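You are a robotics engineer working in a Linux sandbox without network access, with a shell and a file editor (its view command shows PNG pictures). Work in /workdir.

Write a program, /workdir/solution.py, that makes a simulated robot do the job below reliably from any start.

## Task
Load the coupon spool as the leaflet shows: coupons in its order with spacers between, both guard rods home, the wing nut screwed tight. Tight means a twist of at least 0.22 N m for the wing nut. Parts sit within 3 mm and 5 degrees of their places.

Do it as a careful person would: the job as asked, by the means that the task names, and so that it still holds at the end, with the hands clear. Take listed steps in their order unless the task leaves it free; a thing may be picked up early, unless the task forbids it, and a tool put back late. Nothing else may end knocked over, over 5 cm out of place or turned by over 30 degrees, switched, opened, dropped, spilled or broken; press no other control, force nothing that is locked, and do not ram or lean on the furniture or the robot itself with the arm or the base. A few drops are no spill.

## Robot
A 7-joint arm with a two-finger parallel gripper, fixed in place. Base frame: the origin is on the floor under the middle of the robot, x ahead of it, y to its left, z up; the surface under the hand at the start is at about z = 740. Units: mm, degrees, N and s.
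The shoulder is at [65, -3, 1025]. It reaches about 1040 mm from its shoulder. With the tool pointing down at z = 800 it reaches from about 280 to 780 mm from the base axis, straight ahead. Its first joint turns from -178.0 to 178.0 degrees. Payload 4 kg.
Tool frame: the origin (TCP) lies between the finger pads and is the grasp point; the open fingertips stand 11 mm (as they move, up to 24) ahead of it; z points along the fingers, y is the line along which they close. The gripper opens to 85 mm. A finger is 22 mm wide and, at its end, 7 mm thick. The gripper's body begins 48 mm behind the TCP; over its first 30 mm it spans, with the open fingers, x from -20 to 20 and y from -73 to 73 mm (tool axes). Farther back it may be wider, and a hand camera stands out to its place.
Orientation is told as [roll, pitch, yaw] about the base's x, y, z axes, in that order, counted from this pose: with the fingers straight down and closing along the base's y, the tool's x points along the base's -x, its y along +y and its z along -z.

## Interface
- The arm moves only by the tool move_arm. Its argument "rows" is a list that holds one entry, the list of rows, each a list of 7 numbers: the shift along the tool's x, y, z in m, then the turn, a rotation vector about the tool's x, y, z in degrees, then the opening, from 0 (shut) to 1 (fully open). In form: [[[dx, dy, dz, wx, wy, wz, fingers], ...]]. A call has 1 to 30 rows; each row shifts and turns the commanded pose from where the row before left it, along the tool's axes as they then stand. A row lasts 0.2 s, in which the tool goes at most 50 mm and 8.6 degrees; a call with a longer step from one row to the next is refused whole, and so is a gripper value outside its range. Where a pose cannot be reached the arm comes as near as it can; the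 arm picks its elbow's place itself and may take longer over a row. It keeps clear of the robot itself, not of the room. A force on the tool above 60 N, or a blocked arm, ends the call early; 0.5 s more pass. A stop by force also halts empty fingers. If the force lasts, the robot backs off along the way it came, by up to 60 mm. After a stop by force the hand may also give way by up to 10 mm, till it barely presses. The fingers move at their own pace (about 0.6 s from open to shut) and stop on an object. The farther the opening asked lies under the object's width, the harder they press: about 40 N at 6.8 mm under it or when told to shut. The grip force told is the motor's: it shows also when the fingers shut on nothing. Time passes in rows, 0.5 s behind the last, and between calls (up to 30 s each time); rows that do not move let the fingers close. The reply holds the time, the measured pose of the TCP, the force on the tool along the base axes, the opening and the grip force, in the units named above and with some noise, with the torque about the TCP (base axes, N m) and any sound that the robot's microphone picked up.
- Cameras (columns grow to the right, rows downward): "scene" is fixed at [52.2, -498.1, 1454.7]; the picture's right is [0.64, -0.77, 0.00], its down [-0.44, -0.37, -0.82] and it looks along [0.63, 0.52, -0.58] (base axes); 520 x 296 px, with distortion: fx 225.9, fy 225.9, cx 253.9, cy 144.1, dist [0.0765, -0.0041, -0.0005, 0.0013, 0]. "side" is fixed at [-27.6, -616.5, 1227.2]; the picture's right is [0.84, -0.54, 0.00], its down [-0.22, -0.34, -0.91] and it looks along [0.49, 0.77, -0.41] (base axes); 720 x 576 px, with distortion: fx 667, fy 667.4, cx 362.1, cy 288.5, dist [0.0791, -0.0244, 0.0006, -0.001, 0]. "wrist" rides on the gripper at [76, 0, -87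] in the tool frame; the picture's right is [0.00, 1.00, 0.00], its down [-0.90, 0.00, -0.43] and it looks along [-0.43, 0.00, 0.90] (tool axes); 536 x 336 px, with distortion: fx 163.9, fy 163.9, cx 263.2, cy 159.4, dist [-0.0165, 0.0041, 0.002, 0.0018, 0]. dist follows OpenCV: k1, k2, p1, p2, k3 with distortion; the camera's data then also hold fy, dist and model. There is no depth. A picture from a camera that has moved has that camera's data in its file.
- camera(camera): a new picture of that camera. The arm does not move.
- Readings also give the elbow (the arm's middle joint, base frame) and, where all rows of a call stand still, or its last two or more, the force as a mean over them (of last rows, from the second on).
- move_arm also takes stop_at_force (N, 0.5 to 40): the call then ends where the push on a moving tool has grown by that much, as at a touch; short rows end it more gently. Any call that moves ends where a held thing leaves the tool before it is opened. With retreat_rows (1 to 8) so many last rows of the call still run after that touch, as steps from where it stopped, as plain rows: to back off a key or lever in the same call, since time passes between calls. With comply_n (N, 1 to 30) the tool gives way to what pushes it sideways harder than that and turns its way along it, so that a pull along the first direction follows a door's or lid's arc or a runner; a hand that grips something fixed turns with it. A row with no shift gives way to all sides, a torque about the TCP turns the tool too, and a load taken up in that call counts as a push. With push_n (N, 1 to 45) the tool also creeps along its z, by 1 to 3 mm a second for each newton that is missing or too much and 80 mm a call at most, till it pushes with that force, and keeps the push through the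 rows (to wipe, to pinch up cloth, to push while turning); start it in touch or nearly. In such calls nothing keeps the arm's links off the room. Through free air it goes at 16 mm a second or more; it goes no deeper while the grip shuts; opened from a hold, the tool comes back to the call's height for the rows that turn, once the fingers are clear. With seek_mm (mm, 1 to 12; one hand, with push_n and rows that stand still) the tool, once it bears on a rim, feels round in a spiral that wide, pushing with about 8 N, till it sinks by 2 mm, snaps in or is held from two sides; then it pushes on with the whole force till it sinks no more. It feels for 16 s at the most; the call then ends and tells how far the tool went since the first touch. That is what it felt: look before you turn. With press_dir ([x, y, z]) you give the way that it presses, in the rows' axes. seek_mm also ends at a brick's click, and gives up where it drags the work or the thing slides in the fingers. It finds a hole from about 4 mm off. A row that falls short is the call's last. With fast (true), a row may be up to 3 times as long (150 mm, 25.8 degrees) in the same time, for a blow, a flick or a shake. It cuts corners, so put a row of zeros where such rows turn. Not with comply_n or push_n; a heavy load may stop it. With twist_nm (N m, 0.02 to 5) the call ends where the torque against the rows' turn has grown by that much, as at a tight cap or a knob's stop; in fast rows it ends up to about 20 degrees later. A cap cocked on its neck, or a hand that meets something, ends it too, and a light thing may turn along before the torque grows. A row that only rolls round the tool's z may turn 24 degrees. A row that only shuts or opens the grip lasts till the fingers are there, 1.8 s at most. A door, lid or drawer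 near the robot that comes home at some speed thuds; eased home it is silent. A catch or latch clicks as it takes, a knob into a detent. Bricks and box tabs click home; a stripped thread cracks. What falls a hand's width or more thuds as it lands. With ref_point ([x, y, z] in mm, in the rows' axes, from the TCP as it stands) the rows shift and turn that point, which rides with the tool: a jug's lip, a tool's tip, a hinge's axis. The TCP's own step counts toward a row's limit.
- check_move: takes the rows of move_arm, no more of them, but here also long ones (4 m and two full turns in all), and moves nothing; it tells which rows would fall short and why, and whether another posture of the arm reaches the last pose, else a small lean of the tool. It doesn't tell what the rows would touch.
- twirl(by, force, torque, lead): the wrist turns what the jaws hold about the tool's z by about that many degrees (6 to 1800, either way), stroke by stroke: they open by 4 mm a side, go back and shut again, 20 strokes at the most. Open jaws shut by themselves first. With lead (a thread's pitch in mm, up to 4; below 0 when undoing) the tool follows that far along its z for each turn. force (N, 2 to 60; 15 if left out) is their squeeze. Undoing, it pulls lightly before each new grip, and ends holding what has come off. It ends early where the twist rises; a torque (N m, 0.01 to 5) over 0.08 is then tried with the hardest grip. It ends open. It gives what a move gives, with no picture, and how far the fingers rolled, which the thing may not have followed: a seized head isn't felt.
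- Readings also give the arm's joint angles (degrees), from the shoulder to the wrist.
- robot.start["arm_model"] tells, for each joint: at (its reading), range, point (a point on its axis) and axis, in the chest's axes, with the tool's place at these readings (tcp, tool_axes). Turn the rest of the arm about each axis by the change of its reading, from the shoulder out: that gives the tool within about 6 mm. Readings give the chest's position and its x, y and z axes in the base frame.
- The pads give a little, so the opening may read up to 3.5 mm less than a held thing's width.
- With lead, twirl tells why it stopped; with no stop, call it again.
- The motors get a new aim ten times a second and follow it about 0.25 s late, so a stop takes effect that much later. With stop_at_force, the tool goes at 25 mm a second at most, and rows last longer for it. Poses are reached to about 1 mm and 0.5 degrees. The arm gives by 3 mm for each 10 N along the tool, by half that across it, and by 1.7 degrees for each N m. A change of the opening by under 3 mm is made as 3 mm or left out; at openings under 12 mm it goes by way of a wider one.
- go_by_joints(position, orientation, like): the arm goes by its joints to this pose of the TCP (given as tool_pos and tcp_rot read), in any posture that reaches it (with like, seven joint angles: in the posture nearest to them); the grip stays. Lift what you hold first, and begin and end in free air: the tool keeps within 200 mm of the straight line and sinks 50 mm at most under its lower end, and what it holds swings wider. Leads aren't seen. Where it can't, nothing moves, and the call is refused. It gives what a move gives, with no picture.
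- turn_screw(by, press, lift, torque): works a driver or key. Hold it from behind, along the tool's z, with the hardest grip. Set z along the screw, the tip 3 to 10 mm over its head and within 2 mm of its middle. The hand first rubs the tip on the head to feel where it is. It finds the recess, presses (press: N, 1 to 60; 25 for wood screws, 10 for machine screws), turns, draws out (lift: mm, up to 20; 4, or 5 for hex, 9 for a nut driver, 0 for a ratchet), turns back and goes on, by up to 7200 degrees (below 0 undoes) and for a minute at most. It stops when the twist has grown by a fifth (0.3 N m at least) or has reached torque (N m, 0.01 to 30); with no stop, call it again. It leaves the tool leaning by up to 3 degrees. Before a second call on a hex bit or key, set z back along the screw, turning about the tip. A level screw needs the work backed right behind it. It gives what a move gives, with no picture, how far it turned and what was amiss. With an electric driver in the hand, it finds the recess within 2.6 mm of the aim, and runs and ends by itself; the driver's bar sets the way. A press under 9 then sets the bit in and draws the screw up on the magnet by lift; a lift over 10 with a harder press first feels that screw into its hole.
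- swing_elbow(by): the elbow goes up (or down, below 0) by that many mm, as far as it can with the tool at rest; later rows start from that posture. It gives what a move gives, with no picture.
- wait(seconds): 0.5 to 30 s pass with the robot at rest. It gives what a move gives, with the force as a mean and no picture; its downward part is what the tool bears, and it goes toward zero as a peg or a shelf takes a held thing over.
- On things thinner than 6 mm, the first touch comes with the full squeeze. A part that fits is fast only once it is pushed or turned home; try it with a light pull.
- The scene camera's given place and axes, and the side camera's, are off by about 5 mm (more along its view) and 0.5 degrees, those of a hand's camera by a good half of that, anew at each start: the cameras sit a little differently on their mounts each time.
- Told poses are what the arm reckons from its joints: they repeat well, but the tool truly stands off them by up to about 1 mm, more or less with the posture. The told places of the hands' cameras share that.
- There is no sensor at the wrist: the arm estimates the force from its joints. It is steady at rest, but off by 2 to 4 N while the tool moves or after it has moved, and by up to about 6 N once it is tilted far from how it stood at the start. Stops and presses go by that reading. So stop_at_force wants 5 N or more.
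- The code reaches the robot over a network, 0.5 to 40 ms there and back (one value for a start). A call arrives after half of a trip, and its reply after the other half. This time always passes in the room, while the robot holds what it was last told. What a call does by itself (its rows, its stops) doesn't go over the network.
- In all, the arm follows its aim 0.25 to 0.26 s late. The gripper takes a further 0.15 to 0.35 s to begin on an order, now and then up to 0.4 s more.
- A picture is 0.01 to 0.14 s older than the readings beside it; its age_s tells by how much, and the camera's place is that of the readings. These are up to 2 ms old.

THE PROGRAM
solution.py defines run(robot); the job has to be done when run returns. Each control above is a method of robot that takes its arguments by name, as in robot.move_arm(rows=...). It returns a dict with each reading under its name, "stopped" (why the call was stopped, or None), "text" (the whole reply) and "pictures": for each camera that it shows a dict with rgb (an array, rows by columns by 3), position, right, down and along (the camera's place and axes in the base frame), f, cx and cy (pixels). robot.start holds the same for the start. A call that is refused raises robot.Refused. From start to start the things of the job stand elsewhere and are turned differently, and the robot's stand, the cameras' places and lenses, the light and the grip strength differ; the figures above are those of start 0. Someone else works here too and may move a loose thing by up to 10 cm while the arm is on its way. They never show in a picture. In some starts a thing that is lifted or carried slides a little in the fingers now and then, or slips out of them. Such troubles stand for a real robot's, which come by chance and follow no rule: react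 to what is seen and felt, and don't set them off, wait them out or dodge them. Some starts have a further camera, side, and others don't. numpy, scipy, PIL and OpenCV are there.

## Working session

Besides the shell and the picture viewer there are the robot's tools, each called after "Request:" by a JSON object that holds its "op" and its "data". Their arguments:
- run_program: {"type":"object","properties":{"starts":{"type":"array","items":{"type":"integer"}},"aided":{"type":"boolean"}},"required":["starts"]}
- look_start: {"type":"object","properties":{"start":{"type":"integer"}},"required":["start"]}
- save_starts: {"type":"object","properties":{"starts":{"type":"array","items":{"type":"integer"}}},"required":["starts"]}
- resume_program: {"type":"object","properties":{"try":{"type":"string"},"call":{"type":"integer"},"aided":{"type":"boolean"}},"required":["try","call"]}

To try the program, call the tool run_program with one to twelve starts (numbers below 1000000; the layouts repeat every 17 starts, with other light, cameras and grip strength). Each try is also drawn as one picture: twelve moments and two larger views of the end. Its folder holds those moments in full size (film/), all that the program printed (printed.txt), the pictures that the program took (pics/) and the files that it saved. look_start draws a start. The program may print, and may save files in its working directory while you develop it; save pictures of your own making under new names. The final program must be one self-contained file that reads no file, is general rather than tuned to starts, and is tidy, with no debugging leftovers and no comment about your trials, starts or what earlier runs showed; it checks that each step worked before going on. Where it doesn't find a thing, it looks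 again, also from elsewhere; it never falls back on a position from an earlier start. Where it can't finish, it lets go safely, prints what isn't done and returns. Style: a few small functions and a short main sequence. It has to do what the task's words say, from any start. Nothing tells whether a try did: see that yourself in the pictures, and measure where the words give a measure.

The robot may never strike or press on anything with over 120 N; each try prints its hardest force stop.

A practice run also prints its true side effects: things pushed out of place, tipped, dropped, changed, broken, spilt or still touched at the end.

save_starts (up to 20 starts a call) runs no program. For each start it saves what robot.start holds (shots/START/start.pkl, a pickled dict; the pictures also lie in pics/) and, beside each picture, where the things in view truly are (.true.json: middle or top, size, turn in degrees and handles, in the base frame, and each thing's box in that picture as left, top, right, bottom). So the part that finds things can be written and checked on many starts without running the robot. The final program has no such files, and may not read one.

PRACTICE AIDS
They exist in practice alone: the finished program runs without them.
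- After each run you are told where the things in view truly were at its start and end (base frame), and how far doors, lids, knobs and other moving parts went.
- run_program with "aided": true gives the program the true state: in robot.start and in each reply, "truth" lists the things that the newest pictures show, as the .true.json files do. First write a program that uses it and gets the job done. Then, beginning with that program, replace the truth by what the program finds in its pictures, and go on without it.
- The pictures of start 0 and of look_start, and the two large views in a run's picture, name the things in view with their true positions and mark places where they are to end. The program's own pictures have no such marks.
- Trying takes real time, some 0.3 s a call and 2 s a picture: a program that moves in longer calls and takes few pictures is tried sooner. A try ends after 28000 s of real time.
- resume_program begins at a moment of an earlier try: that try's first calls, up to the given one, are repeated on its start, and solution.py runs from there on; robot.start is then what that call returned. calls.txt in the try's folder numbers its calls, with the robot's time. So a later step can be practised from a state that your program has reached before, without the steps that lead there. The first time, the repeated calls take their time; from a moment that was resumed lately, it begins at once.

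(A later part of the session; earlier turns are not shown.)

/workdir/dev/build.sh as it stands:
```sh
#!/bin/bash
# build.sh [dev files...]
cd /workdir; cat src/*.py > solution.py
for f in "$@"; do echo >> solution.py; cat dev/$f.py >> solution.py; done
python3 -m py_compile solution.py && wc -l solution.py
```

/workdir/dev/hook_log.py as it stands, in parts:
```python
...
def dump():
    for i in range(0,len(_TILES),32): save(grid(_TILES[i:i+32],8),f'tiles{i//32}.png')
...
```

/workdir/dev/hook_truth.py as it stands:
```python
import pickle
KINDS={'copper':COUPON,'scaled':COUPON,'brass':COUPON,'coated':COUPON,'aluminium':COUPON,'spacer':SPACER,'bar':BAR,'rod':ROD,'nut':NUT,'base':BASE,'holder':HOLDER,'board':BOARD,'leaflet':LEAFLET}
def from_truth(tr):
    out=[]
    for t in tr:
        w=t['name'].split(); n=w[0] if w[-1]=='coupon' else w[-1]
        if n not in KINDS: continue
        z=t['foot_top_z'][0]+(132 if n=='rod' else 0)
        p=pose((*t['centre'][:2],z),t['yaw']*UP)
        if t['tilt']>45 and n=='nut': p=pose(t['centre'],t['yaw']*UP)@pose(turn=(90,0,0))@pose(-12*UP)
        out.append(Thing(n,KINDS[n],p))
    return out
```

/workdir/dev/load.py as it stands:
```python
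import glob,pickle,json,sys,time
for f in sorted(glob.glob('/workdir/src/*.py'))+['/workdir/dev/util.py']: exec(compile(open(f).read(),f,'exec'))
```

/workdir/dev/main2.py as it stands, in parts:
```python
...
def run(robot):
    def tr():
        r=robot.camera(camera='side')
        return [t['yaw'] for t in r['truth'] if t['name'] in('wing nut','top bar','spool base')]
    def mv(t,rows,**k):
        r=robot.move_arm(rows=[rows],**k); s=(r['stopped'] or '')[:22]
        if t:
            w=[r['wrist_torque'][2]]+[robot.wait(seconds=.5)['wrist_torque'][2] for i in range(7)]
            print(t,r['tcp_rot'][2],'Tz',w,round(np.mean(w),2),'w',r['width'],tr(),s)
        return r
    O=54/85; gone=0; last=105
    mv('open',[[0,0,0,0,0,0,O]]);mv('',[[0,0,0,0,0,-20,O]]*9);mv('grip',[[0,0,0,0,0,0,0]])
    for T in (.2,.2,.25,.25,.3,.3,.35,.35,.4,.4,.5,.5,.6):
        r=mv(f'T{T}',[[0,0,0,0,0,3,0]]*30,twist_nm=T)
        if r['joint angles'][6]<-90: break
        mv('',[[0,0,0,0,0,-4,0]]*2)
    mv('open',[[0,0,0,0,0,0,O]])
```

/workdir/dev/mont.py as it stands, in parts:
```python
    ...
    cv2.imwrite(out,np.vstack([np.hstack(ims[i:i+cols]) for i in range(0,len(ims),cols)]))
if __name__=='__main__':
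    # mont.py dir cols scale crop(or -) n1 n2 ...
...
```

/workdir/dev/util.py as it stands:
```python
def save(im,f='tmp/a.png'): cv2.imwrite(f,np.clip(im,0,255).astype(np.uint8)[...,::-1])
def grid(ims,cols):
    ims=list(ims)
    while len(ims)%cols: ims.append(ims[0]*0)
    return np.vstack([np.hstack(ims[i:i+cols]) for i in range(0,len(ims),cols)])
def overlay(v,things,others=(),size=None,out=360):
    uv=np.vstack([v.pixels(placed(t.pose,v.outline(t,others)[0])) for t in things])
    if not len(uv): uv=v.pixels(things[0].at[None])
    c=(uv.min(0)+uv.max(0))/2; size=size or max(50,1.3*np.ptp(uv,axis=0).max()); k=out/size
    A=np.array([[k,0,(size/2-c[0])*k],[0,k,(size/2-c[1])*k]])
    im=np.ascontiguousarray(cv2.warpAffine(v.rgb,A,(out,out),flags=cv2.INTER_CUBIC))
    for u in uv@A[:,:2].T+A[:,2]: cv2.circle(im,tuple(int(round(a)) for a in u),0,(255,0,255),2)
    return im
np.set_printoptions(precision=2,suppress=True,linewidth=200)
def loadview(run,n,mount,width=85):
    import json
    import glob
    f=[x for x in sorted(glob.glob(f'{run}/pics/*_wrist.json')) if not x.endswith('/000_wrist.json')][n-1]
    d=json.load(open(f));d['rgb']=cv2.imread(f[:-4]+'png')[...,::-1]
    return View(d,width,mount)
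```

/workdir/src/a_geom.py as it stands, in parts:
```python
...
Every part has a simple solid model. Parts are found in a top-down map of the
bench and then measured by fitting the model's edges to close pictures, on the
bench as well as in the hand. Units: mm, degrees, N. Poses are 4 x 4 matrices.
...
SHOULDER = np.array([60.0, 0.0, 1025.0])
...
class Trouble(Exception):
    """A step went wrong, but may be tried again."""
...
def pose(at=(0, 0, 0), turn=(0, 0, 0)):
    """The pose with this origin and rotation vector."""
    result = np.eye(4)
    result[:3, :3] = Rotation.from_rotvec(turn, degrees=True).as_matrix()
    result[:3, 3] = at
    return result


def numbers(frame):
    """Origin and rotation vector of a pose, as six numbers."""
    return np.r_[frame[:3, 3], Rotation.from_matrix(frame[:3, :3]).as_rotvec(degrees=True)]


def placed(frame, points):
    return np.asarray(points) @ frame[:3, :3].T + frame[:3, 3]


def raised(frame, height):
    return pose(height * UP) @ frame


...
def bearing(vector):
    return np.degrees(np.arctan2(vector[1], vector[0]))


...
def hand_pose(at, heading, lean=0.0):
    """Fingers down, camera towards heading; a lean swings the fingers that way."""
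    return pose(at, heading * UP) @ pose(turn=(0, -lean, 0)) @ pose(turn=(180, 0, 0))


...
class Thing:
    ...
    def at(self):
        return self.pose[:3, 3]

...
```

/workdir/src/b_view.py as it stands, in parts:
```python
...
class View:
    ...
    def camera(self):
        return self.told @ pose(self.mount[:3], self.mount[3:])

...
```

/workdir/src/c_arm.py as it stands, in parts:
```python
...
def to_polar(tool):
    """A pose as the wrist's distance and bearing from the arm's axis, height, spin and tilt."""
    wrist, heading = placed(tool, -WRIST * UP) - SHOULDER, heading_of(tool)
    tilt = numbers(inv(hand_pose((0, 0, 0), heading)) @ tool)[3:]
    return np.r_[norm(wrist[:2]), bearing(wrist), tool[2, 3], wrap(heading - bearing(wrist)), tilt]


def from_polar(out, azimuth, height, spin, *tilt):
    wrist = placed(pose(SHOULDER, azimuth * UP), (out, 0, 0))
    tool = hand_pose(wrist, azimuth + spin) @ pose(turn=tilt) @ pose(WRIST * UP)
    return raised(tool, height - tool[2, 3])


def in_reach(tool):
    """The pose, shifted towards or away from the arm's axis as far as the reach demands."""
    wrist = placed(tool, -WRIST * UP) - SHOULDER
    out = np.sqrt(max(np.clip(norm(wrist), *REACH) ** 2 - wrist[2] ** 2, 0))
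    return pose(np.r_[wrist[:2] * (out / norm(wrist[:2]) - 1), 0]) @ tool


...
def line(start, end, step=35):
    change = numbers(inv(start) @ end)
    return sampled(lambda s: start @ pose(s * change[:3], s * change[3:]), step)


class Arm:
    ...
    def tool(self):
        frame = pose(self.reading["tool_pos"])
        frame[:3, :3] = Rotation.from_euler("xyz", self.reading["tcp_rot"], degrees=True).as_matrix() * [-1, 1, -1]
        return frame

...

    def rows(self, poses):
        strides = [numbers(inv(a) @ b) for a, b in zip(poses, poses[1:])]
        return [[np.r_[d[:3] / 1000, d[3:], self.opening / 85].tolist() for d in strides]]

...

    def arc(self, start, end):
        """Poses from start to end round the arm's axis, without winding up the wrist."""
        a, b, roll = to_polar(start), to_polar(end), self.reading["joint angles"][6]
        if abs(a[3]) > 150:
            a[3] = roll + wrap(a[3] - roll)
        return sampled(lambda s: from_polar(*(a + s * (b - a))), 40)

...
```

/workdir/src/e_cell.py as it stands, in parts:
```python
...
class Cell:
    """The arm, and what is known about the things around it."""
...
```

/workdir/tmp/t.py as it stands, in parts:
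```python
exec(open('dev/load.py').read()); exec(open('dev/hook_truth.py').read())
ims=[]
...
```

```bash
cd /workdir && cat > tmp/lay.py <<'E'
exec(open('dev/load.py').read()); exec(open('dev/hook_truth.py').read())
import json
def layout(s):
    tr={}
    for f in glob.glob(f'shots/{s}/pics/*.true.json'):
        for t in json.load(open(f))['things']: tr[(t['name'],*t['centre'])]=t
    return list(tr.values())
if __name__=='__main__':
    ims=[]
    for s in range(17):
        L=from_truth(layout(s)); im=np.full((400,330,3),255,np.uint8)
        P=lambda p:np.int32(np.c_[(800-p[:,1])*.27,(950-p[:,0])*.33+20])
        for t in L:
            for so in t.kind.solids[:1 if t.name!='nut' else 4]:
                cv2.polylines(im,[cv2.convexHull(P(placed(t.pose,so.points)))],True,(200,0,0) if t.name in('bar','nut') else (0,0,0),1)
        cv2.circle(im,tuple(P(np.array([[60,0.]]))[0].tolist()),4,(0,0,255))
        cv2.putText(im,f'{s} n={len(L)}',(4,14),0,.5,(0,0,255)); ims.append(im[:370])
        st=pickle.load(open(f'shots/{s}/start.pkl','rb'))
        print(s,len(L),[t.name for t in L if t.name in('board','leaflet')],st['tool_pos'],st['tcp_rot'],st['joint angles'][6],list(st['pictures']))
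    save(grid(ims,6))
E
python3 tmp/lay.py
```

```text
0 16 ['board'] [282.4, 362.5, 1082.4] [0.1, 0.1, 0.0] 122.1 ['scene', 'wrist', 'side']
1 16 ['board'] [280.8, 364.0, 997.8] [0.0, 0.0, 0.0] 121.0 ['scene', 'wrist', 'side']
2 16 [] [453.0, -79.5, 1054.8] [0.1, -0.1, -0.1] -161.8 ['scene', 'wrist', 'side']
3 16 [] [424.0, 148.0, 1001.7] [0.0, -0.1, -0.1] 141.3 ['scene', 'wrist', 'side']
4 16 ['board'] [219.5, 404.5, 1075.9] [0.0, 0.0, 0.1] 111.4 ['scene', 'wrist', 'side']
5 16 ['board'] [28.0, 375.2, 1089.9] [-0.1, 0.1, -0.1] 85.2 ['scene', 'wrist', 'side']
6 16 ['leaflet'] [478.9, 127.8, 1007.1] [0.0, -0.1, 0.0] 142.7 ['scene', 'wrist', 'side']
7 16 ['board'] [200.2, 413.7, 1080.5] [0.0, 0.0, 0.0] 108.8 ['scene', 'wrist', 'side']
8 16 [] [452.0, 164.5, 1031.6] [0.0, -0.1, 0.0] 140.6 ['scene', 'wrist', 'side']
9 15 [] [459.9, -8.7, 1035.9] [0.0, 0.0, 0.0] 157.0 ['scene', 'wrist', 'side']
10 16 ['board'] [363.4, 281.8, 1085.2] [0.0, 0.0, 0.0] 135.5 ['scene', 'wrist', 'side']
11 16 ['board'] [182.0, 422.0, 1050.5] [-0.1, 0.0, 0.1] 106.4 ['scene', 'wrist', 'side']
12 16 [] [429.3, 277.2, 1010.6] [0.0, 0.0, 0.0] 136.7 ['scene', 'wrist', 'side']
13 16 ['board'] [395.5, 176.7, 1051.0] [0.0, 0.0, 0.0] 144.0 ['scene', 'wrist', 'side']
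14 16 ['board'] [39.8, 374.1, 1079.7] [0.0, 0.0, 0.0] 87.0 ['scene', 'wrist', 'side']
15 15 [] [543.5, -9.6, 1014.5] [-0.1, -0.1, 0.0] 158.1 ['scene', 'wrist', 'side']
16 16 ['board'] [270.7, 371.6, 1098.8] [0.0, 0.0, 0.0] 119.9 ['scene', 'wrist', 'side']
```

View /workdir/tmp/a.png

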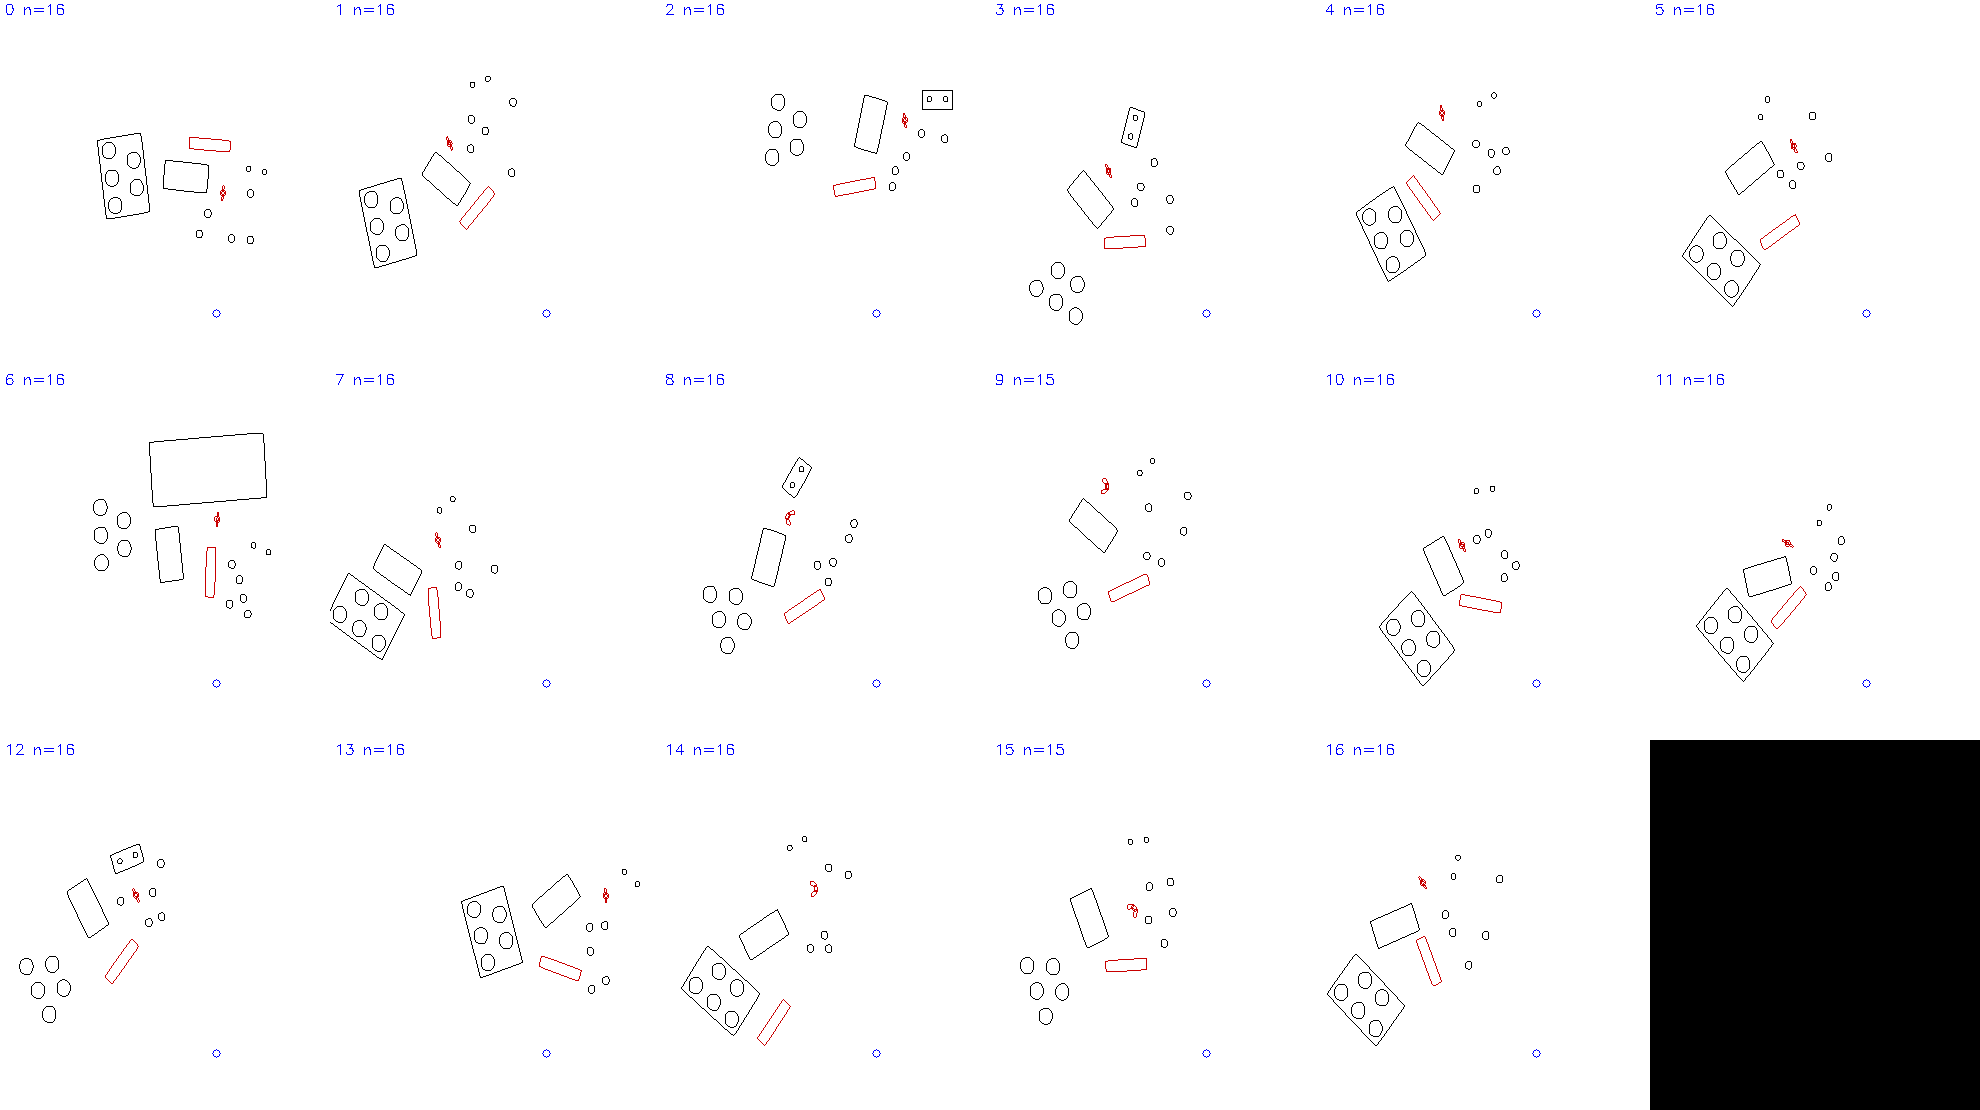

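```bash
cd /workdir && grep -h "TEXT\|mv {" runs/008_start0/printed.txt | cut -c1-260 | tail -12; echo; grep -h -o "commanded[^|]*" runs/0*/printed.txt | sort | uniq -c | head; sed -n 20,26p runs/008_start0/calls.txt | cut -c1-400; grep -h -o "mv {[^}]*} [a-zA-Z][^[]*" runs/0*/printed.txt | sed 's/[0-9.]\+/N/g' | sort | uniq -c; cat runs/006_start18/solution.py | tail -32
```

```text
  mv {'stop_at_force': 7} None off [ 0.23 -0.35 -0.01 -0.1  -0.1  -0.2 ] F [0.3, 1.1, 0.8] T [-0.19, -0.05, -0.08] w 64.5 0.1 j [36 50  5 82 -5 49  9] 159.2
  mv {'stop_at_force': 14} None off [-0.02  0.01 -0.03 -0.17  0.04 -0.  ] F [0.7, -1.0, 1.3] T [0.06, 0.13, -0.16] w 48.0 39.0 j [ 24  31  13 106 -10  44   4] 172.4
  mv {'stop_at_force': 7} None off [ 0.45  0.85 -0.18 -0.11 -0.    0.1 ] F [0.6, -0.6, 0.7] T [0.18, 0.05, -0.1] w 39.3 0.1 j [ 13  32  25 142 -27  14 -96] 184.8
  mv {'stop_at_force': 14} None off [ 0.41 -0.06 -2.76  0.11  0.2  -0.32] F [1.7, -0.1, 6.3] T [0.1, 0.09, -0.09] w 24.0 39.3 j [ 31  26  21 115 -16  33   9] 200.7
  mv {'stop_at_force': 7} None off [-0.45 -0.13  0.41  0.   -0.    0.2 ] F [0.2, 0.2, 0.2] T [0.08, 0.01, -0.13] w 64.5 0.0 j [ 49  51  12  80 -12  50   4] 211.3
  mv {'stop_at_force': 14} None off [ 0.92  0.25 -2.95  0.16 -0.12 -0.12] F [-1.2, -1.2, 7.4] T [0.13, 0.02, 0.02] w 48.0 38.7 j [ 29  30  21 106 -14  47  10] 224.4
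  mv {'stop_at_force': 7} None off [ 0.1  -0.89  0.28 -0.09  0.1  -0.1 ] F [0.3, -0.1, 1.2] T [0.08, 0.04, 0.01] w 39.3 0.0 j [  2  34  30 141 -37  14 -67] 237.2
  mv {'stop_at_force': 14} stopped in row 13: the force on the tool changed by as much as was asked; the commanded pose now lies on the row's line, as far along as the tool got off [ 1.83  0.76 -5.79  0.01  0.34 -0.04] F [0.5, 0.0, 2.0] T [0.16, 0.05, -0.1] w 
  mv {'stop_at_force': 7} None off [-0.44  1.36  0.69 -0.1   0.1   0.03] F [-0.4, -0.1, 0.9] T [0.07, -0.02, -0.12] w 48.3 0.1 j [  9  47  10  92 -12  41  93] 263.1
  mv {'stop_at_force': 14} None off [ 0.18 -0.1  -1.9   0.05  0.03 -0.03] F [-1.0, -0.7, 4.8] T [0.1, 0.12, -0.04] w 32.1 39.4 j [ 22  27  12 104  -7  50  77] 274.4
  mv {'stop_at_force': 7} None off [-0.59 -0.33  1.09  0.2   0.2   0.1 ] F [1.0, -0.5, 0.7] T [0.18, 0.17, 0.0] w 32.4 0.1 j [  8  32  35  98 -22  57  25] 285.3
  mv {} stopped in row 5: the held thing left the tool; the commanded pose is now the measured one off [-0.57 -0.3   0.51 -0.2   0.09 -0.03] F [-0.2, 0.3, -1.1] T [-0.05, 0.0, -0.06] w 1.2 0.0 j [  9  28  37  94 -18  63  22] 288.5

      4 commanded pose is now the measured one
      1 commanded pose is now the measured one off [ 0.45  0.38 -2.09  0.06  0.21 -0.18] F [0.3, 0.0, -0.4] T [-0.01, 0.02, -0.06] w 8.1 0.1 j [  9  30  37  97 -21  60  25] 289.0
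      1 commanded pose is now the measured one off [-0.57 -0.3   0.51 -0.2   0.09 -0.03] F [-0.2, 0.3, -1.1] T [-0.05, 0.0, -0.06] w 1.2 0.0 j [  9  28  37  94 -18  63  22] 288.5
      2 commanded pose now lies on the row's line, as far along as the tool got
      1 commanded pose now lies on the row's line, as far along as the tool got off [  0.58   0.32 -40.29  -0.16   0.13   0.15] F [2.4, 0.3, -1.6] T [0.02, -0.01, -0.05] w 48.0 39.7 j [ 43  30  41 104 -24  54  18] 68.0
      1 commanded pose now lies on the row's line, as far along as the tool got off [ 0.81 -0.39 -8.75 -0.1  -0.02  0.17] F [0.8, 0.4, 0.4] T [0.02, 0.17, 0.01] w 17.7 39.9 j [ 15  25   9 102 -14  55 106] 358.8
      1 commanded pose now lies on the row's line, as far along as the tool got off [ 1.83  0.76 -5.79  0.01  0.34 -0.04] F [0.5, 0.0, 2.0] T [0.16, 0.05, -0.1] w 23.1 39.1 j [ 38  24  29 114 -18  38  12] 252.2
20 29.6 s move_arm
21 29.6 s camera
22 30.6 s move_arm
23 32.5 s move_arm
24 34.3 s move_arm
25 35.9 s move_arm
26 38.8 s move_arm
      3 mv {'push_n': N} None off 
     40 mv {'stop_at_force': N} None off 
      3 mv {'stop_at_force': N} stopped in row N: the force on the tool changed by as much as was asked; the commanded pose now lies on the row's line, as far along as the tool got off 
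      7 mv {'twist_nm': N} None off 
      2 mv {} stopped in row N: the held thing left the tool; the commanded pose is now the measured one off 
        for i in range(0,len(rows),30):
            s.last=s.r.move_arm(rows=[rows[i:i+30]],**k)
            if s.last['stopped']: print('STOP',s.last['stopped']);break
        s.spin,s.lean=spin,lean; s.aim=(p0,R0)
        return s.last
    def err(s,t=''):
        print(t,'err',np.round(s.p-s.aim[0],1),np.round(Rot.from_matrix(s.R@s.aim[1].T).as_rotvec(degrees=True),2),s.last['joint angles'],s.last['wrist_force'],s.last['time'])
    def grip(s,mm):
        s.g=float(np.clip(mm/85,0,1))
        s.last=s.r.move_arm(rows=[[[0,0,0,0,0,0,s.g]]]); return s.last
    def wait(s,t=.5): s.last=s.r.wait(seconds=t)
    def pic(s,tag='',c='wrist'):
        p=s.r.camera(camera=c)['pictures'][c]
        s.log.append(dict(tag=tag,pic=p,p=s.p,R=s.R,width=s.last['width']))
        return p
def truth(robot,name):
    return [t for t in robot.start['truth'] if name in t['name']]
def polar(r,a,z): return [AX[0]+r*np.cos(np.radians(a)),AX[1]+r*np.sin(np.radians(a)),z]
def run(robot):
    a=Arm(robot)
    sg=np.sign(a.spin)
    def view(tag,*x,**k):
        a.go(*x,still=1,**k); a.pic(tag)
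    for r,z,sp,As in [(450,1060,120*sg,[80,50,20,-10]),(520,1060,0,[-20,10,40,70])]:
        for A in As: view('survey',polar(r,A,z),sp)
    b=truth(robot,'spool base')
    if b:
        b=b[0]['centre']
        view('base',[b[0],b[1],935],0);a.err()
        for d in (-120,240):
            a.last=robot.move_arm(rows=[[[0,0,0,0,0,20*np.sign(d),1]]*(abs(d)//20)+[[0,0,0,0,0,0,1]]]);a.err();a.pic('base')
    pickle.dump((a.log,robot.start['truth']),open('log.pkl','wb'))
```

```bash
cd /workdir && python3 - <<'E'
s=open('src/c_arm.py').read()
a=s.index('    def rows(self, poses):'); b=s.index('    def arc(self')
s=s[:a]+'''    def rows(self, path):
        """The rows that lead from aim through the poses, in the robot's tenths, and where each ends."""
        rows, passed = [], [self.aim]
        for target in path:
            stride = numbers(inv(passed[-1]) @ target).round(1)
            rows.append(np.r_[stride[:3] / 1000, stride[3:], self.opening / 85].tolist())
            passed.append(passed[-1] @ pose(stride[:3], stride[3:]))
        return [rows], passed

    def follow(self, path, **options):
        """Goes through the poses. Returns why the arm was stopped, or None."""
        for first in range(0, len(path), 30):
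            rows, passed = self.rows(path[first:first + 30])
            self.reading, self.aim = self.robot.move_arm(rows=rows, **options), passed[-1]
            stopped = self.reading["stopped"]
            if stopped:
                way = [p for a, b in zip(passed, passed[1:]) for p in line(a, b, 0.5)]
                nearest = min(way, key=lambda p: norm(numbers(inv(p) @ self.tool)))
                self.aim = nearest if "on the row's line" in stopped else self.tool
                return stopped
        return None

    def move(self, path):
        """Goes through poses in free air, then draws aim towards the measured pose."""
        stopped = self.follow(path)
        if stopped:
            raise Trouble(f"the arm was stopped: {stopped}")
        off, play = numbers(inv(self.aim) @ self.tool), np.repeat([1.5, 0.5], 3)
        off -= 0.9 * off.clip(-play, play)
        self.aim = self.aim @ pose(off[:3], off[3:])

    def slide(self, target, step=35):
        self.move(line(self.aim, target, step))

    def feel(self, target, force=7):
        """Goes slowly towards target and stops at a touch. Returns how far short it ended."""
        self.follow(line(self.aim, target, 5), stop_at_force=force)
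        return norm(self.tool[:3, 3] - target[:3, 3])

'''+s[b:]
open('src/c_arm.py','w').write(s)
E
cat > dev/main3.py <<'E'
def run(robot):
    cell=Cell(robot); arm=cell.arm; pics=[]
    def shot(tag):
        r=robot.camera(camera='wrist'); pics.append((tag,r['pictures']['wrist'],arm.width,r.get('truth')))
    arm.slide(in_reach(raised(arm.aim,max(0,1060-arm.aim[2,3]))))
    for out,azs in ((290,(85,55,25,-5,-30)),(500,(-20,5,30,55,80))):
        for az in azs:
            arm.move(arm.arc(arm.aim,from_polar(out,az,1060,0,0,20,0))); shot('survey')
            print(numbers(arm.tool)[:3],numbers(inv(arm.aim)@arm.tool),np.round(arm.reading['joint angles']))
    L=from_truth(robot.start['truth']); b=[t for t in L if t.name=='base'][0]
    for spin,z in ((-110,950),(0,925),(110,950)):
        t=in_reach(hand_pose((*b.at[:2],z),bearing(b.at-SHOULDER)+spin))
        arm.move(arm.arc(arm.aim,raised(t,60))+line(raised(t,60),t)); shot('base')
    pickle.dump((pics,robot.start['truth']),open('log.pkl','wb'))
E
python3 - <<'E'
import os; os.chdir('/workdir')
exec(open('dev/load.py').read())
print(to_polar(hand_pose((500,0,1060),0,20)))
E
dev/build.sh hook_truth hook_log main3
```

```text
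[ 333.97    0.   1060.      0.     -0.     20.      0.  ]
817 solution.py
```

```bash
cd /workdir && sed -i 's/((290,(85,55,25,-5,-30)),(500,(-20,5,30,55,80)))/((200,(95,55,15,-25)),(440,(-20,5,30,55,80)))/; /print(numbers(arm.tool)/d' dev/main3.py && dev/build.sh hook_truth hook_log main3
```

```text
816 solution.py
```

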